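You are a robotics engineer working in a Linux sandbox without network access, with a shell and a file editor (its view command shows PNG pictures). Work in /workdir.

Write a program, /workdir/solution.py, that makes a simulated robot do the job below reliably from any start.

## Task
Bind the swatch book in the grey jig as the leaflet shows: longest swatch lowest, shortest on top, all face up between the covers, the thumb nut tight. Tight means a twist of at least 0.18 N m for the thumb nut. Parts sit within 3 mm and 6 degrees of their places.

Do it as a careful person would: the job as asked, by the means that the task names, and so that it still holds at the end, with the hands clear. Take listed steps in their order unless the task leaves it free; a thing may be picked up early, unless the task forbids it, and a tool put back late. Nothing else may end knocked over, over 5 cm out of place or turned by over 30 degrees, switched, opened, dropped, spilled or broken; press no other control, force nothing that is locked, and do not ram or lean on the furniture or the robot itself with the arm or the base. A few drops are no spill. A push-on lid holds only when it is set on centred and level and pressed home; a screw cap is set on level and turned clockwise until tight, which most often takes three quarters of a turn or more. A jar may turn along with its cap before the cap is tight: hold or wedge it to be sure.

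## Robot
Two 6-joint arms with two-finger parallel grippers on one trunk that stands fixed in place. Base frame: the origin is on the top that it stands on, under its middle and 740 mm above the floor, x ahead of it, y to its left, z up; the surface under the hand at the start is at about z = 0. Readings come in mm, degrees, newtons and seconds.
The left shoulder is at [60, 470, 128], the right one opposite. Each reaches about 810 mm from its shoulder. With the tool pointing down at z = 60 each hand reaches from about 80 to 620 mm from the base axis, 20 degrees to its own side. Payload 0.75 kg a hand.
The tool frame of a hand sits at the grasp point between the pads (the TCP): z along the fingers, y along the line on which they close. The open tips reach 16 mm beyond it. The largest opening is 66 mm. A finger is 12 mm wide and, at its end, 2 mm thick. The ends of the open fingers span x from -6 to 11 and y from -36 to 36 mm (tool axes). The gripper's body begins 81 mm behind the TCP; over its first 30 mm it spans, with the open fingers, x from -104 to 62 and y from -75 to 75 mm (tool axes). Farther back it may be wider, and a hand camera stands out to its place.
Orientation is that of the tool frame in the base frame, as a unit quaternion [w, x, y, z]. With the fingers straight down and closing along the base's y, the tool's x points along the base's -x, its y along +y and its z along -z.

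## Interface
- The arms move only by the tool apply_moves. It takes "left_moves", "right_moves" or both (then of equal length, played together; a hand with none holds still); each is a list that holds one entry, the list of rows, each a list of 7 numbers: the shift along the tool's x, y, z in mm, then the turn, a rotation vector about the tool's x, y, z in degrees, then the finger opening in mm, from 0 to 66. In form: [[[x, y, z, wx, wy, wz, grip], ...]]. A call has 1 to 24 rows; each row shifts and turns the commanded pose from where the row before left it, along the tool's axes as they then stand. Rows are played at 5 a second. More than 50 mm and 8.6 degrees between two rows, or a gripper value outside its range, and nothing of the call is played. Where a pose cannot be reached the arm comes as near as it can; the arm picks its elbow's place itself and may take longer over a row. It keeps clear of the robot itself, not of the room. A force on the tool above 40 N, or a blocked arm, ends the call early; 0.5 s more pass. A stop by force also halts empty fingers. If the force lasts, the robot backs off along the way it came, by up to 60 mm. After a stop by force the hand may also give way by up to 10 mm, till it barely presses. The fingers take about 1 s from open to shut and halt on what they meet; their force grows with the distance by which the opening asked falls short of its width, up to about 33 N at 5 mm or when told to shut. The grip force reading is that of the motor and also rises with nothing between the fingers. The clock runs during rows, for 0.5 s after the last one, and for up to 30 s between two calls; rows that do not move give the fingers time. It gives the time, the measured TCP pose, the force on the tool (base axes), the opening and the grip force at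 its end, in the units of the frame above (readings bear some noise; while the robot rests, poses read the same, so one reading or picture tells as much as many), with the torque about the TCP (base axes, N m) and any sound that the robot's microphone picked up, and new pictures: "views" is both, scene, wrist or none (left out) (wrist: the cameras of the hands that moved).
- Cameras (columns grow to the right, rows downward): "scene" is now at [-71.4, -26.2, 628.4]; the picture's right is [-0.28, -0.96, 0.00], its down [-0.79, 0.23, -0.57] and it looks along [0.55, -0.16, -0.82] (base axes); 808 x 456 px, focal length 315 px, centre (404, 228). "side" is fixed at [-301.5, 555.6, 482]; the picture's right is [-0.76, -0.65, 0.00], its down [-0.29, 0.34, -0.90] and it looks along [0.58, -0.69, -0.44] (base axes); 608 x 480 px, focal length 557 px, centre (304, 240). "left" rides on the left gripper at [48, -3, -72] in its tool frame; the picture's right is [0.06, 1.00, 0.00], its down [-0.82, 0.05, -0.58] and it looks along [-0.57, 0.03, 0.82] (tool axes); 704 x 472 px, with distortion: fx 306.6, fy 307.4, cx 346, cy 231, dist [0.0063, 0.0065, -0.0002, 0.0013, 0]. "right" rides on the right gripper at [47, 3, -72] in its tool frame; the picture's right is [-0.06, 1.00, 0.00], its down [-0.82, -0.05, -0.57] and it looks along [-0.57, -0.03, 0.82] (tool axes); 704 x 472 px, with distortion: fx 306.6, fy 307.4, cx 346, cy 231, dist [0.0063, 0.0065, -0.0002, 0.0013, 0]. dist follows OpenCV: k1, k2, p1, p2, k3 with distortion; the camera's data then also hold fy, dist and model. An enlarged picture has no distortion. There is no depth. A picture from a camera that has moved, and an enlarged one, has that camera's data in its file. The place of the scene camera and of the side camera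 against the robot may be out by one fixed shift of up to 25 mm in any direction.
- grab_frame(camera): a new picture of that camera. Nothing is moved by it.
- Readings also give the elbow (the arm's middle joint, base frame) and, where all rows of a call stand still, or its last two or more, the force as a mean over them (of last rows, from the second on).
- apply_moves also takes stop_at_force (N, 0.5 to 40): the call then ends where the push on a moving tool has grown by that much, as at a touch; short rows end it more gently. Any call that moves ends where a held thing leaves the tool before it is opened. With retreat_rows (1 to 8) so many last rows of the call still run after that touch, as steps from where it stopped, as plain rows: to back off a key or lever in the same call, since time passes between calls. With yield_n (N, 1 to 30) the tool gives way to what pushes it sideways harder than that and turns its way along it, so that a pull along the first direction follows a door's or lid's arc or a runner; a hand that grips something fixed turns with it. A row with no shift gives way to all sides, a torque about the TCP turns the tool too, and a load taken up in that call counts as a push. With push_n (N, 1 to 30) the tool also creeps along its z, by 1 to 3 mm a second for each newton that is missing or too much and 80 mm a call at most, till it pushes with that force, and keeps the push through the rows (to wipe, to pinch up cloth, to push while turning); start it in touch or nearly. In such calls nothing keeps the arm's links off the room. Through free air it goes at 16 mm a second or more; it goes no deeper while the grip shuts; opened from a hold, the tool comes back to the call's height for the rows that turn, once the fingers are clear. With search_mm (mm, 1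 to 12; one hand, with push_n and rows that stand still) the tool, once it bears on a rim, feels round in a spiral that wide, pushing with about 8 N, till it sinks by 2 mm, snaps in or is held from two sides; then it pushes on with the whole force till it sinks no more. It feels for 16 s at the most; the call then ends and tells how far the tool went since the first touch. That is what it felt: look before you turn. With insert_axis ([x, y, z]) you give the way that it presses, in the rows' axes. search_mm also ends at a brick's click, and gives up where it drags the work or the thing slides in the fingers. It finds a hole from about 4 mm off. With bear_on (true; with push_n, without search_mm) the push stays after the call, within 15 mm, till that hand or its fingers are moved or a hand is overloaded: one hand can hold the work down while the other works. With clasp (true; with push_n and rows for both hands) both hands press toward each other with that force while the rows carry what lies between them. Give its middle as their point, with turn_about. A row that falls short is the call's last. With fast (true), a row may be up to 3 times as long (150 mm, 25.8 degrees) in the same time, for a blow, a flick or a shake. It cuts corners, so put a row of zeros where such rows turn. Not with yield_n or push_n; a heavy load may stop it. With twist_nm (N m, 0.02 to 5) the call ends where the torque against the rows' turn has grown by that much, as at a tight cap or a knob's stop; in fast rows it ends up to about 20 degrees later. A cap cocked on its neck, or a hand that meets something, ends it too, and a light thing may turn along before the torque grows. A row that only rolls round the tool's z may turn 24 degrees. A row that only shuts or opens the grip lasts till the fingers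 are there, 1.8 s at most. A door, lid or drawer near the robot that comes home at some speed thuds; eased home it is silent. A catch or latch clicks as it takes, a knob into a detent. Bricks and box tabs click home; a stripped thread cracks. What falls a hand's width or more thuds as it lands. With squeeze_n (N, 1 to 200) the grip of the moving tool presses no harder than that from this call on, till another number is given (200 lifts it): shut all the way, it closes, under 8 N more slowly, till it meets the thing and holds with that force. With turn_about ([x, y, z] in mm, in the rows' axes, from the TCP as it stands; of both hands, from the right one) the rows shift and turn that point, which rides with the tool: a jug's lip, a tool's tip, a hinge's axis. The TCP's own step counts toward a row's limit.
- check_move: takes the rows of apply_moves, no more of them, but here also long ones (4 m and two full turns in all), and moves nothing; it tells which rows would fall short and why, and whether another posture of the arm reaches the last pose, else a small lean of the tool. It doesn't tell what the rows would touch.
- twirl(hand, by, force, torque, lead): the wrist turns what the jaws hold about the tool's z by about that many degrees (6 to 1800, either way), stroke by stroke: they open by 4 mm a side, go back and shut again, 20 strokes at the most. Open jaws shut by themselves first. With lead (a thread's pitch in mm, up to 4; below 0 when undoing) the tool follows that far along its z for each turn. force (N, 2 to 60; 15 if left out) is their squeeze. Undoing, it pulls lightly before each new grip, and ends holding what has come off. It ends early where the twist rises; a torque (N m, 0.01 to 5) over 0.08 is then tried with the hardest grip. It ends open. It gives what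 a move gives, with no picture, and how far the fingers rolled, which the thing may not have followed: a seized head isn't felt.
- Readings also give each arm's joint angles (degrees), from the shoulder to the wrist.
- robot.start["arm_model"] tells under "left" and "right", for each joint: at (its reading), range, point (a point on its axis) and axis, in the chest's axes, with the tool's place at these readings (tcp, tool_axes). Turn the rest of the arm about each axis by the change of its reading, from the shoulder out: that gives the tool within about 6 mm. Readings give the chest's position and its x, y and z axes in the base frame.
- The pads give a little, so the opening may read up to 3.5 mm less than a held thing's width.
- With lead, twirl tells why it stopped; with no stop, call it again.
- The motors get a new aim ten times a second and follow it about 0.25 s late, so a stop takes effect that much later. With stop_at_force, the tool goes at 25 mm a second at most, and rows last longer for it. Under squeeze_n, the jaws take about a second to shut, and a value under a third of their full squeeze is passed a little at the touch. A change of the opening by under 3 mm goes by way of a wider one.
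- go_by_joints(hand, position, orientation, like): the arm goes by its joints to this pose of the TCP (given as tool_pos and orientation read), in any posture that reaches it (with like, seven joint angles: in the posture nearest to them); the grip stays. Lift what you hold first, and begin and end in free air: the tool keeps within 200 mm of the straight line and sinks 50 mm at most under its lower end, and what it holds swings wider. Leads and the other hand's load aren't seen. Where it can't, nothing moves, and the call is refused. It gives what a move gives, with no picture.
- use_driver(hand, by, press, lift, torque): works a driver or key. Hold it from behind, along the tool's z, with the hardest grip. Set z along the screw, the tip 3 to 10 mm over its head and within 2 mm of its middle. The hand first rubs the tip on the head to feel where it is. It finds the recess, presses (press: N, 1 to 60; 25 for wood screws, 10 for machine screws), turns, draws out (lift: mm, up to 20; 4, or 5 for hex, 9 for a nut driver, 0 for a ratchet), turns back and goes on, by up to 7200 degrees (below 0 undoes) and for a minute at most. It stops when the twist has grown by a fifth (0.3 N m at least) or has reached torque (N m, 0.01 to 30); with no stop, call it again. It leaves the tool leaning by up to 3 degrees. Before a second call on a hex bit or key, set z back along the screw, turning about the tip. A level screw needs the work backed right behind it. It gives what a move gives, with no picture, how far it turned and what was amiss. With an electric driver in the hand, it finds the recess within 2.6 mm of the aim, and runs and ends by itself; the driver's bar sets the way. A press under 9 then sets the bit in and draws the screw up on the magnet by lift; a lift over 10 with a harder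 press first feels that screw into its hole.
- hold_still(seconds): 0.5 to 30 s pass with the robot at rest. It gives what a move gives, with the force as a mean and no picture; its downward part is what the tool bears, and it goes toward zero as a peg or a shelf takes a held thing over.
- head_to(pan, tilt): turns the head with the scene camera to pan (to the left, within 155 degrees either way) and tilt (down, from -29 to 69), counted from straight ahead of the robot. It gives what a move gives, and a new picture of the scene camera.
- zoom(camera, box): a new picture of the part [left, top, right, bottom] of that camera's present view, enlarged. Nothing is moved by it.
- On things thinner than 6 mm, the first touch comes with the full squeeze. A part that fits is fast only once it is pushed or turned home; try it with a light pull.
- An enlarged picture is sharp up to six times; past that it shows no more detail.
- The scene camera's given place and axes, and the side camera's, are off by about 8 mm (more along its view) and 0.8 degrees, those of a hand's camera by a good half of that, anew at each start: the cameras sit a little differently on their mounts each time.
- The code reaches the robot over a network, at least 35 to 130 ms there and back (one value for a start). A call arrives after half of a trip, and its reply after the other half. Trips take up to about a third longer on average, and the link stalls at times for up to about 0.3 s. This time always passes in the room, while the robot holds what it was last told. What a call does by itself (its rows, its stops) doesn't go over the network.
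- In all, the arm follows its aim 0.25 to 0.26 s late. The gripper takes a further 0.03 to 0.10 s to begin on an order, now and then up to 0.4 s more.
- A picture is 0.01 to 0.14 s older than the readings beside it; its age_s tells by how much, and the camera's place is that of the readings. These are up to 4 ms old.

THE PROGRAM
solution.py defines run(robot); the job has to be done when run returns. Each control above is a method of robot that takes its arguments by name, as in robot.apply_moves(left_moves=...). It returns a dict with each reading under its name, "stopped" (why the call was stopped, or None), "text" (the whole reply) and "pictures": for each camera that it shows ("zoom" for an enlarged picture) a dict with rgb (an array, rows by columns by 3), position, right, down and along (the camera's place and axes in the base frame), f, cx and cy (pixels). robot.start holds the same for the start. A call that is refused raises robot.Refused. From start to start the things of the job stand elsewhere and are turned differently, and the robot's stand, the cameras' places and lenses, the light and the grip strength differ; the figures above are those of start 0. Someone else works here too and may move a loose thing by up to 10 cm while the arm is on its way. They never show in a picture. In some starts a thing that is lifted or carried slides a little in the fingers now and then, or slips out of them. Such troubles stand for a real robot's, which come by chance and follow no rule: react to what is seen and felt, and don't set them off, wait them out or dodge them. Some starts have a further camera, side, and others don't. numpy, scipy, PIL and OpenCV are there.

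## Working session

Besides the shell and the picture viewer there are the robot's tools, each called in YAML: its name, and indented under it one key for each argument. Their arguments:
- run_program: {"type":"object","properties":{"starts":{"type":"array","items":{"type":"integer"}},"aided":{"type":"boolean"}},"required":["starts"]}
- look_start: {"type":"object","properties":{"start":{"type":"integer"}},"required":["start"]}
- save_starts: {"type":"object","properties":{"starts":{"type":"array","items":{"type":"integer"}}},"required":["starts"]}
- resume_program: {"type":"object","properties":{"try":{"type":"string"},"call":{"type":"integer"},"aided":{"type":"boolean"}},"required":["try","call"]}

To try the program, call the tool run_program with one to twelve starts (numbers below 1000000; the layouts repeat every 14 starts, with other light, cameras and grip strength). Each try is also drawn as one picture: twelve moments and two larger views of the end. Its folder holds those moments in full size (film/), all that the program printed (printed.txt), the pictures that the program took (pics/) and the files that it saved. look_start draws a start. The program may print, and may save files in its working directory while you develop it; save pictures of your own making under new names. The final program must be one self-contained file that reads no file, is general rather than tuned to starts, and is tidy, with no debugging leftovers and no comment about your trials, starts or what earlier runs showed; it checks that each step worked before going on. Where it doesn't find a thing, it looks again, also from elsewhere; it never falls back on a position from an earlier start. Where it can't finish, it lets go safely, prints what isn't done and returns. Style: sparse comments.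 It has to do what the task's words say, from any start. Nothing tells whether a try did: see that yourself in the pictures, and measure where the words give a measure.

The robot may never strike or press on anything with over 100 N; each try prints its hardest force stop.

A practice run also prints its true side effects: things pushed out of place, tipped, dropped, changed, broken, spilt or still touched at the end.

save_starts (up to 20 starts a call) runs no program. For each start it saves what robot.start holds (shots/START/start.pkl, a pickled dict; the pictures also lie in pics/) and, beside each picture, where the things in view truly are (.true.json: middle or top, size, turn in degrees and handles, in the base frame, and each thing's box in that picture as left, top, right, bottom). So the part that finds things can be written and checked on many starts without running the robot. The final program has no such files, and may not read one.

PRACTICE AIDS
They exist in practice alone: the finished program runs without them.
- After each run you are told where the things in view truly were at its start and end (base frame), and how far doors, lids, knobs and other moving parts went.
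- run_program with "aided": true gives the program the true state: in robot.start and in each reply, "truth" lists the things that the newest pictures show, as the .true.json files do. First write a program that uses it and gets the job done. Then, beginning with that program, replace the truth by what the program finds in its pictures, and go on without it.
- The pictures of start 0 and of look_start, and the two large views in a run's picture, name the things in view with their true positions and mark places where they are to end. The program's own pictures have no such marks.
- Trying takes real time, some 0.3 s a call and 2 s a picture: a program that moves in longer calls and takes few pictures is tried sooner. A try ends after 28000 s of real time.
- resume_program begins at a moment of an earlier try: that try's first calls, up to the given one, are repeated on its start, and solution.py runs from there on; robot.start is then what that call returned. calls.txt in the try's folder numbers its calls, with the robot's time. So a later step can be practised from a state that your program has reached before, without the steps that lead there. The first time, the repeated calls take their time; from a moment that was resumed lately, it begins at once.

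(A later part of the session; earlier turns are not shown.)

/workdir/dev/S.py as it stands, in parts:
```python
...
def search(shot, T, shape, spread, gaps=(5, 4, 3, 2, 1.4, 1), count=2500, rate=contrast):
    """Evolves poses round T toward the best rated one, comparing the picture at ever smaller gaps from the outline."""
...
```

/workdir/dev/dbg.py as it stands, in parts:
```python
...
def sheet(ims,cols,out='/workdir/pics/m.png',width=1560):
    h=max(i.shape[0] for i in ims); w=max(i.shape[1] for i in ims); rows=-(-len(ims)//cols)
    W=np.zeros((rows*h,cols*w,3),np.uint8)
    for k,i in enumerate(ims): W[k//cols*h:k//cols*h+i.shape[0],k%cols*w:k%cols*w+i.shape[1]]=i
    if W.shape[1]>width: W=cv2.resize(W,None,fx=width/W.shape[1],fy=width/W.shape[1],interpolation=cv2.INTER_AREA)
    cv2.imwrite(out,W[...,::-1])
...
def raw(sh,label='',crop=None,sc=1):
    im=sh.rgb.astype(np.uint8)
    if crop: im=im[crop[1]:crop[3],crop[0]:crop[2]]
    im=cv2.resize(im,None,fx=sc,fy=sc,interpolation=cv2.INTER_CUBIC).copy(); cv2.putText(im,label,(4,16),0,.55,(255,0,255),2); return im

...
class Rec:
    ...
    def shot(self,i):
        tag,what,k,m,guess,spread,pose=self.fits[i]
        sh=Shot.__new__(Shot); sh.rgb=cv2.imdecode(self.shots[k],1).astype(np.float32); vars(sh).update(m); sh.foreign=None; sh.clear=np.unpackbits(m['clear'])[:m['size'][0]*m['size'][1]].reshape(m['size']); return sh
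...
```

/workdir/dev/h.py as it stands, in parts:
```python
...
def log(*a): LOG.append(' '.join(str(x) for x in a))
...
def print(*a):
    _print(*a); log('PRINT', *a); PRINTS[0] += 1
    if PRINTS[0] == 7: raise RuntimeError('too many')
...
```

```bash
cd /workdir/dev; cat > t26.py <<'E'
import re,glob,sys
import numpy as np
def vec(s): return np.array([float(x) for x in s.split()])
for run in sys.argv[1:]:
  for d in sorted(glob.glob(f'/workdir/runs/{run}*')):
    L=open(d+'/log.txt').read().split('\n')
    cur=None
    print('==',d)
    for i,l in enumerate(L):
        if l.startswith('add '): part=l.split("'")[1][:5]
        if l.startswith('   way'): way=l.split()[1][0]+l.split('(')[1].split(',')[0]
        if l.startswith('hover'): cur={}
        if cur is None: continue
        m=re.search(r'\[([^\]]*)\] d \[([^\]]*)\] sup (.*)',l)
        if 'update_jig' in l and m: cur['jig']=vec(m[1]); cur['dj']=vec(m[2])
        if 'hover/see_post' in l: cur['post']=vec(m[1]); cur['ps']=m[3]
        if 'sink' in l and ('add/put_in' in l or '/thread ' in l or 'settle/put_in' in l): cur['sink']=l
        if 'sink' in l and 'hover' in l: cur['hs']=l.split(' rot')[0].split()[-1]
        if ('put_in/see_held' in l or 'thread/see_held' in l) and 'sink' in cur:
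            p=vec(m[1]); j=cur['jig']; c,s=np.cos(np.radians(j[5])),np.sin(np.radians(j[5])); R=np.array([[c,s],[-s,c]])
            rel=R@(p[:2]-j[:2]); post=R@(cur['post'][:2]-j[:2]) if 'post' in cur else np.zeros(2)
            th={'back ':5,'front':5,'thumb':15}.get(part,4)
            st=cur['sink'].split(' rot')[0].split()
            print(part,way,'el',cur['sink'].split()[-1],st[2][0],'post %4.1f %4.1f'%tuple(post),cur.get('ps',''),'hov',cur['hs'],'end %4.1f %4.1f bot %.1f'%(*rel,p[2]-j[2]-th),'tilt %.1f'%p[4], ' '.join(x.split(',')[2] for x in st[3:]), '' if p[2]-j[2]-th<72.5 else '  <<<<')
            cur=None
E
python3 t26.py 029_start2 029_start10 029_start6 029_start13 | cut -c1-170
```

```text
== /workdir/runs/029_start2
back  l0 el 73 T post  0.0  0.0  hov 0.2,0.1,0.1 end -2.1 -0.5 bot 62.3 tilt -7.0 25.2 16.8 9.9 4.4 3.1 0.6 
back  l0 el 69 T post  0.0  0.0  hov 0.2,0.3,0.4 end -1.5 -0.3 bot 62.6 tilt -7.9 25.5 17.4 8.5 4.2 2.8 0.8 
back  l0 el 65 T post  0.0  0.0  hov 0.3,0.2,1.0 end -3.3 -2.7 bot 59.4 tilt -6.0 26.1 16.1 7.6 4.9 1.9 1.7 1.2 -0.2 
176 m r20 el 48 T post  1.5 -0.3 [0.83] hov 0.1,-0.5,-3.7 end  1.8 -0.0 bot 68.3 tilt -0.1 7.3 5.8 2.8 0.3 
164 m l0 el 71 F post -0.2  0.4 [0.77] hov 0.1,0.4,-1.9 end -0.2 -0.5 bot 75.0 tilt -7.3 9.1 5.6 5.3 3.8 2.6 1.7 1.2   <<<<
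164 m l0 el 65 T post  0.7 -0.9 [0.96] hov 0.5,-0.2,0.5 end  0.4 -0.4 bot 75.4 tilt -8.9 11.5 6.8 6.4 4.9 1.7 1.3 0.2   <<<<
164 m l0 el 57 F post  0.8 -1.0 [0.98] hov -0.1,-0.2,-0.3 end  1.1 -1.3 bot 75.9 tilt -6.4 10.7 8.0 4.5 3.1 2.8 2.4 2.5   <<<<
164 m l0 el 50 T post  5.2 -1.1 [1.0] hov 0.0,-0.3,0.1 end  0.9 -1.9 bot 75.2 tilt -7.8 11.1 8.3 4.7 0.8   <<<<
164 m l0 el 67 T post  0.2  1.0 [0.66] hov 0.2,0.1,-1.6 end  0.4 -0.6 bot 75.0 tilt -8.3 9.4 6.5 4.8 2.8 1.2 0.6   <<<<
164 m l0 el 58 T post  0.6  0.2 [1.0] hov 0.5,0.1,-0.6 end -0.0  0.6 bot 76.0 tilt -9.4 10.4 8.3 5.3 3.5 1.1 1.1 1.0 0.9   <<<<
164 m l0 el 49 T post  5.1 -0.4 [0.97] hov -0.3,-0.0,-0.9 end  0.3 -0.8 bot 74.9 tilt -9.4 10.1 7.1 5.8 3.2 -0.2   <<<<
164 m l0 el 38 F post  4.8 -0.8 [0.86] hov 0.1,0.0,0.4 end -1.1  0.9 bot 74.4 tilt -6.7 11.4 8.6 8.5 4.4 2.3 2.4   <<<<
164 m l0 el 67 T post  0.6  0.5 [0.7] hov -0.4,0.7,-3.5 end  0.1 -0.2 bot 75.2 tilt -7.7 7.5 7.0 5.6 2.4 2.2 1.0 0.7   <<<<
164 m l0 el 61 T post  0.8  0.3 [0.89] hov 0.0,0.1,0.9 end  0.7  0.0 bot 75.2 tilt -8.9 11.9 7.1 6.4 2.8 1.2 0.7   <<<<
164 m l0 el 53 T post  1.1  0.0 [0.78] hov -0.4,0.3,0.2 end  0.7  0.3 bot 76.1 tilt -9.6 11.2 8.1 5.0 1.1 1.0   <<<<
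164 m l0 el 43 T post  2.6  1.8 [0.91] hov 0.0,-0.3,0.9 end -2.0  2.3 bot 81.8 tilt -10.9 11.9 7.2 5.9 2.6 1.4 1.1 -1.4   <<<<
164 m l0 el 67 T post  1.0  0.5 [0.71] hov 0.5,0.1,0.3 end  1.1 -0.2 bot 74.9 tilt -10.0 11.3 6.1 5.4 3.4 -0.4   <<<<
164 m l0 el 60 T post  1.0  0.3 [0.86] hov -1.3,0.5,-2.0 end  1.0  0.2 bot 75.9 tilt -8.8 9.0 7.0 4.9 4.8 1.1 1.0 0.8   <<<<
164 m l0 el 51 T post  1.7 -0.3 [0.98] hov -0.2,-0.0,0.9 end  0.9 -0.4 bot 75.5 tilt -9.2 11.9 8.1 4.6 1.4 0.7   <<<<
164 m l0 el 40 F post -1.8 -0.6 [0.89] hov 0.0,0.5,0.9 end -2.0  1.0 bot 75.3 tilt -0.5 11.9 8.2 8.1 7.2 7.3   <<<<
164 m l0 el 67 T post  1.2  0.5 [0.7] hov -0.1,-0.6,-1.4 end -2.3 -0.0 bot 74.9 tilt -9.5 9.6 6.4 5.1 3.1 2.3 0.1   <<<<
164 m l0 el 60 T post  1.7  0.3 [0.89] hov -0.3,0.5,-1.2 end  1.3  0.4 bot 75.9 tilt -10.5 9.8 7.5 4.4 2.5 0.3   <<<<
164 m l0 el 48 T post  6.2 -0.3 [0.91] hov 0.3,0.0,0.4 end  1.8 -0.0 bot 75.1 tilt -8.3 11.3 8.2 3.1 0.8   <<<<
164 m l0 el 39 T post  6.3 -0.8 [1.0] hov -0.1,0.1,-0.2 end  2.0 -1.1 bot 74.1 tilt -10.2 10.8 7.8 5.8 3.5 1.6 -0.3   <<<<
164 m l0 el 65 T post  1.8  0.8 [0.71] hov -0.1,-0.2,0.1 end  2.2  0.2 bot 74.8 tilt -8.2 11.1 5.9 4.6 3.4 0.0   <<<<
164 m l0 el 59 T post  1.7  0.4 [0.74] hov -0.3,-0.5,-0.3 end  1.3  0.5 bot 76.1 tilt -9.9 10.7 7.8 4.0 1.2 1.0   <<<<
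164 m l0 el 50 T post  1.9 -0.1 [0.9] hov -0.0,0.4,-2.1 end  1.6 -0.8 bot 75.5 tilt -10.6 8.9 8.1 5.7 0.6   <<<<
164 m l0 el 34 T post  1.8 -0.7 [0.91] hov -0.6,-0.2,-0.3 end  3.2  0.9 bot 66.9 tilt 0.3 10.7 8.2 4.9 2.3 -0.5 
152 m l0 el 70 T post -0.5  0.7 [0.93] hov -0.1,-0.3,0.9 end -0.5  0.5 bot 74.9 tilt -7.7 11.9 6.7 3.8 0.8   <<<<
152 m l0 el 64 T post -0.5  0.4 [0.98] hov -0.4,0.1,1.0 end -0.9  0.5 bot 75.7 tilt -8.2 12.0 7.6 3.8 1.2 1.2 1.2 1.1 0.8   <<<<
152 m l0 el 55 F post -0.2  0.0 [0.95] hov -0.2,-0.2,-1.8 end  0.2 -0.3 bot 75.8 tilt -6.2 9.2 7.8 5.0 4.4 2.9 3.0   <<<<
152 m l0 el 50 T post  4.3 -0.4 [0.97] hov -0.3,0.3,0.0 end  0.0 -0.7 bot 74.8 tilt -7.6 11.0 7.9 5.9 3.0 1.6 1.0   <<<<
== /workdir/runs/029_start10
back  l20 el 50 T post  0.0  0.0  hov -0.3,1.8,-1.8 end -2.5  0.4 bot 52.6 tilt -0.1 23.3 15.8 12.8 3.5 2.2 1.4 -0.8 
176 m r0 el 68 F post  2.4  0.6 [0.73] hov 0.3,-0.1,-0.3 end  2.3  1.3 bot 75.2 tilt -2.8 10.7 6.6 6.2 5.4 4.6 4.4   <<<<
176 m r0 el 66 F post  1.0  0.4 [1.0] hov 0.0,-0.5,0.5 end  1.3  1.5 bot 75.1 tilt -6.7 11.5 6.8 6.7 6.7 2.9 2.0 1.9   <<<<
176 m r0 el 62 T post  1.5 -0.3 [0.98] hov -0.3,-0.2,0.8 end  1.0  0.1 bot 75.4 tilt -8.2 11.8 7.5 5.2 2.3 2.3 2.3 0.8   <<<<
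176 m r0 el 54 F post  1.3 -1.9 [1.0] hov -0.1,0.4,-2.4 end  1.5 -1.0 bot 75.6 tilt -1.5 8.6 7.2 6.7 5.8 5.9   <<<<
176 m r0 el 65 T post  1.5 -0.8 [1.0] hov -0.3,0.0,0.8 end  1.3 -0.2 bot 75.4 tilt -8.9 11.8 6.7 4.9 4.4 0.4   <<<<
176 m r0 el 55 T post  1.5 -1.8 [1.0] hov 0.4,0.4,0.9 end  0.9 -1.7 bot 75.2 tilt -10.2 11.9 7.1 4.6 2.0 1.2 -0.5   <<<<
176 m r0 el 46 T post  5.3 -3.4 [1.0] hov 0.3,-0.1,-0.3 end -0.2 -2.7 bot 75.4 tilt -3.5 10.7 6.9 1.2 1.2 1.2 1.1 0.0   <<<<
176 m r0 el 36 F post  2.2 -4.2 [0.75] hov -0.5,-0.2,-0.4 end  2.4 -3.7 bot 76.7 tilt -0.2 10.6 6.8 6.7 6.7 8.6   <<<<
176 m r0 el 64 T post  1.3 -1.6 [0.91] hov -0.3,0.1,-1.1 end  0.7 -1.5 bot 74.8 tilt -8.1 9.9 6.3 5.6 4.9 1.4 0.2   <<<<
176 m r0 el 54 T post  1.3 -2.7 [0.98] hov 0.1,-0.1,-0.8 end  0.6 -2.9 bot 75.4 tilt -8.2 10.2 6.0 5.7 1.6 1.5 1.4 0.3   <<<<
176 m r0 el 47 T post  1.1 -3.8 [0.93] hov -1.6,-0.6,-3.0 end  0.8 -3.2 bot 75.3 tilt -4.1 8.0 7.3 4.7 2.6 0.3   <<<<
176 m r0 el 37 T post  1.3 -4.9 [1.0] hov -0.1,-0.1,0.6 end -0.3 -5.0 bot 74.6 tilt -9.4 11.6 6.6 6.6 4.8 2.4 1.3 1.2 -0.0   <<<<
176 m r0 el 72 T post  1.2 -3.8 [0.84] hov -0.1,-0.2,-1.1 end  0.6 -3.5 bot 75.1 tilt -8.5 9.9 5.8 4.5 2.8 1.1 0.7   <<<<
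176 m r0 el 64 T post  1.4 -2.4 [0.98] hov -0.3,0.0,-0.4 end  0.8 -2.6 bot 74.7 tilt -8.5 10.6 6.9 6.0 2.0 2.0 1.6 1.2 0.9   <<<<
176 m r0 el 58 F post  1.3 -2.9 [0.91] hov 0.2,0.4,-0.3 end  0.2 -2.5 bot 75.9 tilt -2.4 10.7 7.2 4.6 4.7 2.9 1.1 1.0 0.8   <<<<
176 m r0 el 50 T post  1.1 -4.1 [0.97] hov -0.2,-0.2,-0.8 end -0.6 -4.8 bot 76.6 tilt -3.5 10.2 7.3 4.6 2.3 -0.6   <<<<
176 m r0 el 68 T post  0.9 -3.0 [1.0] hov 0.4,1.1,-1.8 end  0.7 -2.6 bot 75.3 tilt -9.9 9.2 7.1 4.8 4.3 3.0 -0.2   <<<<
176 m r0 el 57 T post  1.1 -2.6 [1.0] hov 0.5,-0.1,0.5 end  0.4 -2.3 bot 75.4 tilt -10.2 11.5 7.3 4.1 2.1 1.2 1.1 -0.3   <<<<
176 m r0 el 47 T post  1.5 -3.5 [1.0] hov 0.1,-0.2,-1.0 end  0.8 -3.5 bot 75.5 tilt -9.0 10.0 7.5 3.0 1.2 0.9   <<<<
176 m r0 el 37 F post  0.5 -4.5 [1.0] hov -0.3,-0.3,-2.3 end  0.1 -4.6 bot 77.6 tilt 1.2 8.7 6.8 6.8 6.8 9.0   <<<<
176 m r0 el 64 T post  1.6 -3.4 [0.77] hov 0.5,0.0,1.0 end  1.3 -2.9 bot 75.6 tilt -9.7 12.0 7.1 5.5 5.0 3.2 -0.2   <<<<
176 m r0 el 53 T post  1.4 -2.8 [0.98] hov 0.5,-0.1,-1.7 end  0.5 -3.2 bot 76.0 tilt -10.3 9.3 7.3 5.7 3.0 2.5 1.1 -0.2   <<<<
176 m r0 el 43 T post  1.4 -3.7 [1.0] hov 0.3,-0.5,0.3 end  0.6 -3.7 bot 75.2 tilt -10.6 11.3 7.3 2.9 1.2 -0.2   <<<<
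176 m r0 el 27 F post  1.1 -4.9 [0.8] hov -0.5,-2.2,-0.1 end  1.4 -6.3 bot 78.4 tilt 0.2 10.9 7.2 7.2 7.1 10.3   <<<<
== /workdir/runs/029_start6
back  l0 el 71 T post  0.0  0.0  hov 0.1,0.5,-1.2 end -0.5  2.4 bot 51.9 tilt 0.4 23.9 15.8 8.1 5.4 2.8 -1.6 
176 m r20 el 46 T post  0.9 -1.2 [1.0] hov 0.2,-0.3,-0.0 end  0.3 -1.8 bot 70.1 tilt -3.9 11.0 6.9 3.8 -1.6 
164 m l0 el 69 T post  0.1 -0.8 [0.75] hov 0.2,0.4,-0.3 end  0.4 -0.9 bot 75.3 tilt -8.8 10.7 7.0 5.5 3.7 1.7 0.4   <<<<
164 m l0 el 61 T post -0.1 -0.1 [0.88] hov -0.1,0.5,-2.0 end  0.1  0.0 bot 75.0 tilt -8.7 9.0 6.8 5.7 3.8 0.0   <<<<
164 m l0 el 52 T post  0.1 -0.4 [0.88] hov 0.2,0.0,-0.9 end -0.4  0.3 bot 74.9 tilt -8.9 10.1 7.1 6.9 3.0 -0.4   <<<<
164 m l0 el 40 T post  0.1 -0.7 [1.0] hov -0.0,-0.2,0.2 end -0.1  0.9 bot 67.9 tilt 1.2 11.2 2.4 -0.6 
152 m l0 el 69 T post  0.8 -0.8 [0.84] hov -0.1,-0.5,-0.0 end  0.3 -0.4 bot 75.2 tilt -7.6 11.0 6.7 5.1 3.1 1.6 1.4 1.2 1.1 0.8   <<<<
152 m l0 el 63 F post  0.4  0.3 [0.98] hov -0.0,0.5,0.8 end  0.4 -0.2 bot 75.2 tilt -6.7 11.8 7.7 6.7 4.0 2.1 1.9 1.6 1.5   <<<<
152 m l0 el 56 F post  0.6  0.0 [0.9] hov -0.3,0.3,-0.6 end  1.2  0.1 bot 75.2 tilt -4.0 10.4 7.0 6.6 5.6 3.5 3.6   <<<<
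152 m l0 el 51 F post  0.9 -0.2 [0.9] hov 0.5,-0.3,-2.8 end  1.8  0.3 bot 75.2 tilt -0.5 8.2 6.8 6.8 5.8 5.8   <<<<
152 m l0 el 69 F post  1.0 -0.1 [0.96] hov 0.0,-0.3,-2.2 end  2.3 -1.3 bot 75.2 tilt -4.6 8.8 8.7 4.6 4.7 4.1 4.0   <<<<
152 m l0 el 66 T post  1.1  0.3 [1.0] hov -0.3,0.1,-1.9 end  1.0  0.5 bot 75.3 tilt -8.9 9.1 6.7 4.4 2.9 1.9 0.3   <<<<
152 m l0 el 57 T post  0.9  0.5 [0.75] hov -0.4,-0.4,0.7 end  0.9  0.3 bot 75.5 tilt -8.2 11.7 6.8 6.7 4.7 2.4 0.8   <<<<
152 m l0 el 49 T post  1.1  0.3 [0.95] hov -0.4,0.2,-0.4 end  1.2  1.5 bot 66.8 tilt 0.6 10.6 6.3 3.7 -1.3 
140 m r20 el 47 T post  0.9 -0.6 [0.92] hov -0.1,0.0,-0.5 end  0.5 -1.4 bot 67.6 tilt -0.3 10.5 7.2 4.4 -0.8 
128 m l0 el 69 T post  0.3  0.1 [0.71] hov -0.4,0.2,-0.2 end  0.6  0.0 bot 75.5 tilt -9.2 10.8 6.9 4.3 2.5 2.1 2.0 0.1   <<<<
128 m l0 el 61 F post  0.2  0.1 [0.79] hov 0.8,1.0,-1.5 end  0.6 -0.6 bot 75.2 tilt -6.9 9.5 7.0 6.6 5.7 2.6 1.7 1.6   <<<<
128 m l0 el 55 T post  0.2  0.0 [0.78] hov 0.1,0.2,0.8 end -0.0  0.1 bot 75.1 tilt -8.3 11.8 6.8 6.0 4.2 0.1   <<<<
128 m l0 el 44 F post  0.2 -0.4 [1.0] hov -0.1,0.0,0.9 end  0.7 -0.5 bot 75.3 tilt -0.5 11.9 9.8 6.5 6.5 6.5   <<<<
128 m l0 el 68 T post  0.3  0.1 [0.89] hov -0.2,-0.1,-2.6 end  0.9  0.2 bot 75.0 tilt -7.0 8.4 6.3 5.3 3.9 1.1 0.8   <<<<
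128 m l0 el 63 T post  0.1  0.1 [1.0] hov -0.2,0.2,-0.2 end -0.2  0.6 bot 75.1 tilt -8.3 10.8 4.8 3.4 2.3 2.3 2.0 0.1   <<<<
128 m l0 el 56 F post  0.0  0.0 [0.76] hov -0.5,0.1,-0.5 end  0.1  0.0 bot 75.4 tilt -6.8 10.5 8.2 6.0 4.9 1.8 1.7 1.4 1.4   <<<<
128 m l0 el 48 T post  0.1 -0.2 [1.0] hov 0.3,-0.1,0.8 end  0.5  0.5 bot 69.1 tilt 0.7 11.8 5.6 3.1 0.8 
116 m r20 el 45 T post  1.1 -0.6 [0.95] hov -0.9,-0.7,-2.0 end  1.0 -0.3 bot 65.7 tilt -0.4 9.0 4.3 3.4 2.5 -2.5 
104 m r20 el 44 T post  0.6 -0.0 [0.76] hov 0.4,-1.5,-2.7 end  1.6  0.2 bot 75.5 tilt -7.8 8.3 6.6 5.1 2.6 2.5 0.9   <<<<
104 m r20 el 34 T post  0.9 -1.2 [0.53] hov 0.2,-0.2,-1.3 end  1.3 -0.3 bot 68.1 tilt -0.1 9.7 6.6 6.4 0.1 
92 mm l0 el 68 T post  2.9  0.6 [0.52] hov -0.6,0.5,-1.9 end  0.9  0.7 bot 75.3 tilt -7.7 9.1 7.5 5.1 2.3 1.1 1.0 1.0 0.9   <<<<
92 mm l0 el 62 F post  1.1  0.6 [0.8] hov -0.4,0.2,-1.6 end  1.7  0.2 bot 75.0 tilt -3.7 9.4 7.3 6.2 4.5 4.1 4.0   <<<<
92 mm l0 el 60 T post  1.2  0.4 [0.86] hov 0.3,0.1,0.9 end  1.0  0.3 bot 75.2 tilt -9.0 11.9 7.2 5.6 5.3 1.6 1.2 -0.4   <<<<
92 mm l0 el 52 T post  1.2 -0.0 [0.78] hov 0.1,-0.1,1.0 end  0.9  0.4 bot 75.0 tilt -8.1 12.0 7.6 5.1 3.8 2.4 -0.3   <<<<
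92 mm l0 el 68 T post  1.4  0.1 [0.86] hov -0.1,-0.4,0.8 end  0.9  0.9 bot 75.4 tilt -9.4 11.8 7.0 5.9 2.4 2.0 1.7 -0.6   <<<<
92 mm l0 el 61 T post  1.1  0.1 [0.82] hov -0.3,0.4,-0.5 end  1.4 -0.1 bot 75.4 tilt -7.1 10.5 7.6 5.7 2.9 0.9   <<<<
92 mm l0 el 55 F post  1.0  0.5 [0.83] hov -0.1,0.2,-2.0 end  1.5  0.4 bot 75.2 tilt -3.5 9.0 6.2 4.6 4.6 3.6 3.6   <<<<
92 mm l0 el 51 T post  1.2  0.2 [0.81] hov 0.2,0.1,0.2 end  1.7  0.8 bot 69.2 tilt -0.3 11.2 6.8 5.5 0.4 
front l0 el 68 T post  1.4 -0.9 [0.88] hov 0.5,0.1,-1.9 end  1.1 -1.4 bot 75.0 tilt -8.1 9.1 6.3 5.8 3.4 2.2 0.7   <<<<
front l0 el 62 T post  1.1 -0.2 [0.96] hov -0.0,-0.4,-2.9 end  1.3 -0.4 bot 74.7 tilt -8.1 8.1 5.6 5.2 4.2 0.0   <<<<
front l0 el 54 F post  1.2 -0.5 [1.0] hov -0.3,0.4,-0.6 end  1.0 -0.0 bot 75.1 tilt -6.0 10.4 6.3 5.3 5.1 3.0 1.6 1.4   <<<<
front l0 el 48 T post  1.5 -0.9 [0.98] hov -0.3,0.3,0.7 end  1.4 -0.6 bot 75.2 tilt -8.2 11.7 7.3 5.8 1.9 1.8 1.7 1.5 0.0   <<<<
front l0 el 68 T post  1.5 -0.9 [0.88] hov -0.1,0.3,0.1 end  1.6 -1.2 bot 75.1 tilt -8.4 11.1 7.0 6.6 3.5 0.6   <<<<
front l0 el 61 T post  1.3 -1.0 [0.98] hov -0.3,-0.0,-2.0 end  1.2 -0.5 bot 74.7 tilt -7.0 9.0 7.0 5.9 2.7 1.9 1.4 0.5   <<<<
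front l0 el 55 T post  1.1 -0.4 [1.0] hov 0.5,-0.2,0.6 end  0.4 -0.4 bot 75.0 tilt -9.3 11.6 6.5 6.5 4.0 2.7 -1.3   <<<<
front l0 el 44 T post  1.3 -0.6 [0.8] hov -0.2,-0.2,0.1 end  0.7  1.0 bot 69.4 tilt -0.9 11.1 6.9 4.6 -0.1 
thumb l0 el 58 F post  1.5 -0.7 [0.92] hov 0.3,0.3,-2.8 end  3.3 -1.6 bot 75.4 tilt -0.0 8.2 8.3 8.1 8.1   <<<<
== /workdir/runs/029_start13
back  l20 el 52 T post  0.0  0.0  hov 0.6,-0.0,0.7 end -3.7  0.2 bot 51.5 tilt -0.1 25.8 16.7 9.9 5.6 2.0 -3.2 
176 m r0 el 70 T post  3.6  0.1 [0.75] hov 0.1,-0.1,1.0 end  1.2  1.8 bot 74.8 tilt -7.5 12.0 6.5 6.2 3.9 1.9 0.9   <<<<
176 m r0 el 63 F post  1.3 -0.3 [0.79] hov -0.2,-0.4,-3.0 end  1.6  1.2 bot 75.6 tilt -6.5 8.0 7.7 6.0 4.2 2.6 2.2   <<<<
176 m r0 el 57 F post  1.3 -0.4 [1.0] hov 0.6,-0.1,0.4 end  0.4 -0.2 bot 75.7 tilt -3.4 11.4 7.5 6.6 6.6 4.0 4.0   <<<<
176 m r0 el 53 T post  1.3 -0.5 [1.0] hov 0.1,0.5,0.8 end  0.2 -0.5 bot 73.3 tilt -5.8 11.8 6.4 1.5 0.2   <<<<
176 m r0 el 68 F post  4.0 -0.6 [0.62] hov 0.3,-0.3,0.1 end  1.0  0.2 bot 75.3 tilt -5.5 11.1 9.0 6.8 3.9 2.5 2.3 2.1   <<<<
176 m r0 el 63 T post  1.5 -0.1 [1.0] hov -0.1,-0.2,-0.6 end  1.0 -0.1 bot 69.3 tilt -0.1 10.4 6.0 5.5 0.5 
164 m l20 el 48 T post  1.6  0.7 [0.96] hov -0.1,-0.2,-1.1 end  1.0  0.9 bot 69.5 tilt 0.1 9.9 5.2 2.1 0.9 
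152 m l20 el 49 T post  0.3 -0.7 [0.93] hov -1.4,0.7,-2.7 end -0.1 -0.5 bot 69.4 tilt 0.2 8.3 7.4 2.8 1.7 1.0 
140 m r0 el 70 T post  0.1 -0.7 [0.75] hov 0.1,-0.0,-0.2 end -1.6 -2.2 bot 69.3 tilt -7.1 10.8 6.8 6.6 4.2 1.8 -5.4 
128 m l20 el 49 T post  2.7 -1.0 [0.56] hov 0.8,1.1,-2.0 end -1.0 -0.9 bot 68.1 tilt 0.0 9.0 5.1 4.3 -0.0 
116 m r0 el 68 T post -0.0 -0.1 [0.71] hov 0.0,0.3,0.9 end  0.0  0.1 bot 68.0 tilt 0.4 11.9 6.2 3.2 -0.2 
104 m r0 el 69 T post  0.9  0.4 [0.75] hov 0.3,0.4,-2.5 end -0.3  0.2 bot 70.3 tilt -1.4 8.5 6.4 6.0 1.5 0.3 
92 mm l20 el 48 T post  0.7  0.7 [0.91] hov 0.5,-0.0,-1.2 end -0.8  0.4 bot 67.5 tilt -0.2 9.8 5.6 3.0 1.8 -0.8 
front r0 el 73 T post  0.7  0.6 [0.91] hov 0.1,-0.6,-1.0 end  1.0 -0.1 bot 67.7 tilt 1.4 10.0 6.1 3.7 -0.5 
thumb r0 el 59 F post  1.8 -0.4 [0.9] hov -0.6,-0.7,-1.2 end  3.9  1.2 bot 74.7 tilt 0.0 9.8 7.1 7.1 7.0 7.0   <<<<
```

```bash
cd /workdir/dev; python3 t26.py 028 | cut -c1-125
```

```text
== /workdir/runs/028_start0
176 m rTrue el 84 T post  2.8 -0.0 [0.68] hov 0.5,-0.1,0.8 end  0.0  0.6 bot 75.0 tilt -6.9 11.8 7.0 5.7 4.7 2.7 0.8   <<<<
176 m rTrue el 80 T post  0.8 -0.2 [0.91] hov 0.0,0.3,0.7 end  0.1 -0.3 bot 74.4 tilt -7.2 11.7 7.8 6.1 3.4 2.0 1.8 1.1 0.7  
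176 m rTrue el 75 F post -1.1  0.1 [0.84] hov -0.2,0.0,-1.0 end -0.4  1.0 bot 75.2 tilt -5.1 10.0 7.0 6.9 4.9 4.5 3.1 3.1   <
176 m rTrue el 71 T post -1.0 -0.2 [0.86] hov 0.1,-0.4,-1.0 end -1.1 -0.5 bot 67.5 tilt 0.4 10.0 6.8 1.9 -0.8 
164 m rTrue el 82 T post  0.7  0.2 [0.73] hov -0.0,0.1,-2.0 end -1.1  1.1 bot 75.2 tilt -7.9 9.0 7.0 6.8 3.4 3.1 0.9   <<<<
164 m rTrue el 76 T post -0.1 -0.9 [0.88] hov 0.1,-0.1,0.9 end -0.5 -0.8 bot 74.7 tilt -8.0 11.9 6.7 6.6 4.3 3.1 0.2   <<<<
164 m rTrue el 69 T post -0.9 -1.0 [0.78] hov -0.2,-0.2,-0.6 end -0.1 -0.7 bot 68.0 tilt -0.3 10.4 6.8 6.3 -0.4 
152 m rTrue el 82 T post  0.3  0.5 [0.86] hov -0.2,0.0,0.5 end  1.0  0.1 bot 69.0 tilt 0.2 11.5 6.6 6.0 0.5 
140 m rTrue el 85 T post  0.1  0.6 [0.86] hov -0.3,0.5,0.4 end -0.3  1.0 bot 75.2 tilt -9.0 11.4 7.0 6.3 4.7 3.0 1.7 0.1   <<
140 m rTrue el 79 T post -0.7 -1.5 [0.95] hov 0.1,-0.1,0.2 end -1.0 -1.0 bot 75.1 tilt -7.1 11.2 6.7 6.6 3.7 2.5 2.3 0.9   <<
140 m rTrue el 73 T post -1.0 -1.5 [0.84] hov 0.4,0.1,0.4 end -2.7 -4.2 bot 69.5 tilt -8.5 11.4 6.9 5.0 3.2 1.9 1.5 1.4 1.1 -
128 m rTrue el 85 T post -0.3 -1.0 [0.88] hov 0.2,0.5,0.7 end -1.1 -0.8 bot 75.3 tilt -8.3 11.7 6.8 6.2 5.1 3.7 1.5 0.2   <<<
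128 m rTrue el 78 T post -0.7 -1.4 [0.82] hov 0.0,0.0,0.4 end -0.8 -0.5 bot 75.3 tilt -8.4 11.4 7.0 6.9 5.9 3.9 0.5   <<<<
128 m rTrue el 72 F post -0.5 -1.6 [0.81] hov -0.9,-2.1,-3.4 end -0.3 -0.4 bot 75.5 tilt -3.5 7.6 7.1 5.9 5.0 4.4 4.5   <<<<
128 m rTrue el 70 T post -0.7 -1.9 [0.83] hov 0.1,0.2,0.3 end -0.5 -2.3 bot 70.0 tilt -0.6 11.3 6.8 2.4 0.9 
116 m rTrue el 85 T post  2.6  0.7 [0.57] hov 0.4,0.3,0.6 end  0.3  1.1 bot 75.1 tilt -8.3 11.6 6.8 6.5 5.8 3.9 0.4   <<<<
116 m rTrue el 79 T post -0.4  0.2 [0.8] hov -0.2,-0.2,-1.2 end -0.7  0.8 bot 75.0 tilt -9.3 9.8 5.7 4.7 4.5 4.0 1.9 -0.2   <
116 m rTrue el 72 F post -0.2 -0.1 [0.9] hov 0.5,-0.4,-0.2 end -0.5  0.3 bot 75.2 tilt -5.3 10.8 7.1 6.5 6.1 3.1 3.0 3.0   <<
116 m rTrue el 68 T post  0.1 -0.8 [0.83] hov -0.1,-0.3,-0.4 end  0.4 -1.8 bot 68.7 tilt 0.2 10.6 7.2 4.7 0.9 
104 m rTrue el 85 T post -0.2  0.3 [0.86] hov -0.2,0.1,-0.1 end -1.3  0.2 bot 67.9 tilt 0.3 10.9 6.4 6.0 -0.5 
92 mm rTrue el 84 T post -0.2  0.4 [0.73] hov -0.2,-0.5,-2.5 end -0.8  0.8 bot 75.4 tilt -9.3 8.5 7.2 5.1 3.9 2.5 1.8 0.1   <
92 mm rTrue el 80 T post -0.5 -0.4 [0.89] hov -0.6,0.1,0.6 end -0.6  0.4 bot 75.5 tilt -8.7 11.6 7.1 5.6 4.8 3.0 0.8   <<<<
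92 mm rTrue el 73 F post -0.7 -0.6 [0.84] hov -1.2,-0.8,-3.1 end  0.0  0.0 bot 75.3 tilt -5.2 7.9 7.5 6.7 3.8 3.8 2.7 2.7   <
92 mm rTrue el 70 T post -0.9 -0.9 [0.78] hov -0.6,-0.0,-2.4 end -2.9 -2.5 bot 70.6 tilt -7.4 8.6 7.0 6.8 4.2 1.3 -3.7 
front rTrue el 84 T post  0.0  0.9 [0.89] hov -0.1,-0.4,-0.1 end  0.1  1.1 bot 74.9 tilt -6.9 10.9 6.9 6.4 5.0 2.0 0.9   <<<<
front rTrue el 80 T post -0.3  0.2 [0.96] hov -0.5,-0.0,0.4 end -0.7  0.5 bot 75.3 tilt -7.9 11.4 7.2 4.4 3.5 1.1 0.8   <<<<
front rTrue el 75 T post -0.4 -0.4 [0.98] hov -0.1,-0.1,0.7 end -1.0 -0.3 bot 74.9 tilt -8.8 11.7 7.0 5.2 4.2 2.5 0.2   <<<<
front rTrue el 72 T post -0.7 -0.7 [1.0] hov 0.3,-0.3,-0.6 end -1.4 -0.3 bot 75.1 tilt -7.5 10.4 6.7 4.6 2.7 1.5 0.4   <<<<
front rTrue el 66 T post -0.8 -1.0 [0.98] hov 0.1,0.2,0.9 end -1.1 -1.7 bot 67.0 tilt 0.2 11.9 6.3 6.0 -1.4 
== /workdir/runs/028_start1
176 m rTrue el 51 T post  2.4 -1.1 [0.91] hov 0.2,-0.5,-3.3 end  2.0 -0.3 bot 75.8 tilt -9.8 7.7 7.5 7.2 4.8 0.2   <<<<
176 m rTrue el 39 T post  1.3 -0.9 [1.0] hov -0.5,-0.1,-2.5 end  1.8 -0.1 bot 67.6 tilt 0.1 8.5 6.1 1.2 1.5 -0.4 
164 m lTrue el 54 T post  2.5 -0.4 [0.71] hov 1.1,0.8,-2.0 end  0.9 -0.1 bot 67.6 tilt -0.3 9.0 4.5 3.6 -0.4 
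152 m lTrue el 54 T post -0.3  0.5 [0.68] hov -0.7,0.6,-3.3 end -1.5  2.3 bot 72.5 tilt -8.6 7.7 7.5 5.8 4.6 1.5 -2.8   <<<<
152 m lTrue el 43 T post -0.5  1.2 [0.75] hov -0.1,0.6,-4.0 end  0.4  0.0 bot 67.6 tilt 0.6 7.0 4.4 1.6 -0.4 
140 m rTrue el 51 T post -0.1 -0.3 [1.0] hov 0.2,0.3,-2.1 end -0.1  1.0 bot 67.8 tilt 0.4 8.9 5.8 3.3 -0.1 
128 m lTrue el 53 T post  0.3  0.3 [0.71] hov 0.1,0.5,1.0 end -0.8  1.2 bot 71.9 tilt -7.0 12.0 7.2 6.5 2.7 -2.0 
116 m rTrue el 52 T post -0.1  0.1 [1.0] hov 0.1,-0.4,0.6 end -0.2  1.0 bot 66.6 tilt -0.1 11.6 4.2 2.7 -1.5 
104 m rTrue el 51 T post  0.3 -0.0 [0.98] hov 0.2,0.1,0.4 end  0.1 -0.9 bot 66.5 tilt 0.4 11.4 5.2 2.6 -1.3 
92 mm lTrue el 53 T post  0.1  0.2 [0.73] hov -0.0,0.4,-1.7 end -0.7  1.5 bot 72.0 tilt -7.0 9.3 7.7 5.6 -1.7 
front rTrue el 50 T post  0.3 -0.3 [0.88] hov 0.2,-0.5,-0.4 end -0.9 -0.3 bot 68.2 tilt 0.4 10.6 5.8 4.5 0.3 
== /workdir/runs/028_start10
== /workdir/runs/028_start2
== /workdir/runs/028_start7
176 m rTrue el 78 T post  3.0 -1.7 [0.64] hov -0.1,0.5,-2.5 end  1.9 -1.4 bot 69.5 tilt -2.6 8.5 6.9 6.6 1.4 -0.8 
164 m lTrue el 54 T post  1.3  0.9 [0.94] hov -0.1,0.4,-2.8 end  0.4  0.8 bot 68.2 tilt -1.0 8.2 7.5 3.0 1.6 0.3 
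152 m lTrue el 56 T post  0.5  0.9 [0.89] hov -0.4,-0.2,-1.5 end -0.1  0.7 bot 67.9 tilt -0.3 9.5 5.5 3.1 0.7 
140 m rTrue el 79 T post  0.1 -0.6 [0.7] hov -0.5,-0.0,0.2 end  0.0 -0.2 bot 68.4 tilt 0.6 11.2 5.6 3.2 0.0 
128 m lTrue el 53 T post  1.2  0.3 [0.88] hov 0.4,0.2,-4.7 end  1.0 -0.1 bot 66.7 tilt 0.4 6.3 4.2 -0.7 
116 m rTrue el 79 T post  0.4 -0.8 [0.8] hov 0.2,-0.6,-1.4 end -0.2 -1.7 bot 68.7 tilt 0.3 9.6 7.9 4.6 0.2 
104 m rTrue el 79 T post  0.4 -0.8 [0.68] hov 0.0,0.1,0.7 end  0.3 -0.8 bot 62.9 tilt 2.1 11.7 5.2 1.8 1.0 
92 mm lTrue el 52 T post  1.0 -0.3 [0.97] hov 0.1,-0.7,-4.9 end  0.9  0.3 bot 67.9 tilt 0.1 6.1 2.8 1.2 0.4 
front rTrue el 81 T post  0.3 -0.5 [0.8] hov 0.5,0.1,0.2 end -0.5 -0.6 bot 68.6 tilt -0.0 11.2 4.9 2.1 0.0 
== /workdir/runs/028_start9
176 m rTrue el 48 T post  3.1 -0.6 [0.71] hov -0.3,0.1,-3.5 end  2.3 -0.9 bot 72.9 tilt -7.7 7.5 7.2 6.1 4.9 -0.9   <<<<
176 m rTrue el 37 T post  1.4  0.4 [0.94] hov 0.3,-0.4,0.2 end  2.1  0.4 bot 68.3 tilt 0.6 11.2 5.9 5.7 0.4 
164 m lTrue el 69 T post -0.7 -0.8 [0.98] hov -0.8,-0.2,-1.7 end -0.6 -0.1 bot 69.6 tilt -2.1 9.3 7.1 5.3 0.0 
152 m lTrue el 71 T post -0.3  0.5 [1.0] hov -0.1,0.4,0.0 end -0.9  0.4 bot 68.3 tilt 0.1 11.0 6.0 3.2 1.1 0.1 
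140 m rTrue el 47 T post  0.9 -0.6 [0.83] hov 0.0,0.2,0.5 end -0.6 -1.3 bot 64.5 tilt -4.8 11.5 7.3 5.2 3.8 -8.2 -7.7 
128 m lTrue el 70 T post  0.3  0.5 [1.0] hov -0.2,0.3,-1.2 end -0.4  1.2 bot 70.4 tilt -3.1 9.8 6.9 3.9 -0.3 
116 m rTrue el 47 F post  4.8 -0.5 [0.96] hov -0.0,-1.0,-3.1 end  6.7  0.6 bot 76.2 tilt -2.4 7.9 8.0 6.7 6.6 6.8   <<<<
116 m rTrue el 45 T post  2.3  0.5 [0.76] hov -0.1,-0.6,-0.9 end  2.5  0.3 bot 67.0 tilt 0.2 10.1 3.6 3.2 -1.1 
104 m rTrue el 46 T post  2.0  0.6 [0.71] hov 0.5,0.0,-3.7 end  1.0 -0.1 bot 65.4 tilt 0.5 7.3 6.5 6.4 3.7 1.6 -2.6 
92 mm lTrue el 71 T post  0.8  0.8 [0.96] hov 0.1,0.9,-3.3 end -0.4  1.6 bot 67.4 tilt -3.5 7.7 7.5 5.6 3.5 -3.6 
```

```bash
cd /workdir/dev; grep -n -E "hover/see_held|put_in/see_held|see_post|update_jig" ../runs/029_start10/log.txt | sed -n 5,24p | cut -c1-200; cat > t27.py <<'E'
from dbg import *
ims=[]
for run,idx in (('029_start10',sys.argv[1:]),):
    r=Rec(run)
    for i in idx: ims.append(raw(r.shot(int(i)),str(i)))
r=Rec('029_start4')
for i in (53,59): ims.append(raw(r.shot(i),str(i)))
sheet(ims,2)
E
```

```text
28:  #25 put_in/see_held back cover [372.2 -52.6  55.8   0.4  -0.1   0.3] d [-0.   0.   0.1  0.1 -0.1 -0. ] sup [0.99, 0.89, 0.0]
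37:  #30 inspect/see_post tip_shape [377.1 -53.1  73.7   0.   -0.    0.3] d [ 2.4  0.1  0.   0.  -0.  -0. ] sup [0.78]
52:  #36 inspect/see_post tip_shape [376.1 -52.4  73.7  -0.   -0.    0.4] d [ 1.2  0.8  0.  -0.  -0.  -0. ] sup [0.87]
64:  #40 hover/see_held 176 mm swatch [331.3 -52.3  79.6  -0.4  -0.    4. ] d [ 0.2 -0.6  0.6 -0.3  0.1  0.3] sup [0.96, 1.0, 0.0, 1.0]
65:  #41 update_jig/fit_jig jig_shape [376.7 -49.    0.8   0.    0.    3.7] d [-0.1 -0.1  0.1  0.   0.   0. ] sup [0.0, 1.0]
66:  #42 hover/see_post tip_shape [379.1 -48.2  75.8   0.    0.    3.7] d [ 1.8  0.3  0.   0.   0.  -0. ] sup [0.73]
67:  #43 hover/see_held 176 mm swatch [377.7 -48.   97.5   0.4   0.2   3.8] d [ 0.5  0.1 -0.4  0.3  0.4  0.1] sup [1.0, 0.89, 0.0, 1.0]
70:  #44 put_in/see_held 176 mm swatch [378.9 -47.6  80.    0.8  -2.8   3.3] d [-0.2 -0.1  2.6 -0.4 -3.5 -0.2] sup [0.98, 1.0, 0.0, 1.0]
72:  #45 hover/see_held 176 mm swatch [331.  -52.5  81.2   0.2  -0.3   3.8] d [-0.3 -0.   0.3 -0.   0.   0.1] sup [1.0, 1.0, 0.0, 1.0]
73:  #46 update_jig/fit_jig jig_shape [376.6 -48.3   1.2   0.2  -0.    3.7] d [-0.1  0.7  0.4  0.1 -0.  -0. ] sup [0.2, 1.0]
74:  #47 hover/see_post tip_shape [377.6 -47.8  76.2   0.2  -0.    3.7] d [ 0.4  0.2 -0.  -0.   0.  -0. ] sup [1.0]
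75:  #48 hover/see_held 176 mm swatch [376.2 -47.7  97.5  -0.    0.3   3.6] d [ 0.2  0.  -0.3  0.   0.1 -0. ] sup [1.0, 1.0, 0.0, 1.0]
78:  #49 put_in/see_held 176 mm swatch [377.8 -46.7  80.3   0.5  -6.7   3.6] d [-0.5 -0.1  5.  -0.3 -6.5 -0.2] sup [1.0, 1.0, 0.0, 1.0]
80:  #50 hover/see_held 176 mm swatch [330.8 -51.   80.3   0.2  -0.3   3.9] d [-0.1  0.   0.2 -0.  -0.2  0. ] sup [1.0, 1.0, 0.0, 1.0]
81:  #51 update_jig/fit_jig jig_shape [376.3 -47.    1.7   0.8  -0.    3.8] d [-0.2  1.3  0.5  0.6 -0.   0.1] sup [1.0, 1.0]
82:  #52 hover/see_post tip_shape [377.8 -47.2  76.7   0.8  -0.    3.8] d [ 1.   0.4 -0.   0.   0.   0. ] sup [0.98]
83:  #53 hover/see_held 176 mm swatch [378.8 -47.6  98.6   0.6   0.2   3.8] d [-0.  -0.   0.  -0.1  0.3  0.1] sup [0.98, 1.0, 0.0, 1.0]
86:  #54 put_in/see_held 176 mm swatch [377.3 -46.8  81.1   1.3  -8.2   3.4] d [-0.7 -0.1  6.5 -0.2 -8.6 -0.2] sup [0.98, 1.0, 0.0, 1.0]
88:  #55 hover/see_held 176 mm swatch [331.2 -52.   81.4   0.8  -0.5   3.6] d [-0.1  0.   0.1  0.1 -0.2  0. ] sup [0.98, 1.0, 0.0, 1.0]
89:  #56 update_jig/fit_jig jig_shape [376.4 -45.8   2.6   1.5   0.    3.9] d [0.1 1.2 0.9 0.7 0.  0.1] sup [1.0, 1.0]
```

```bash
cd /workdir/dev; python3 t27.py 42 43 44 53
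```

```text
(no output)
```

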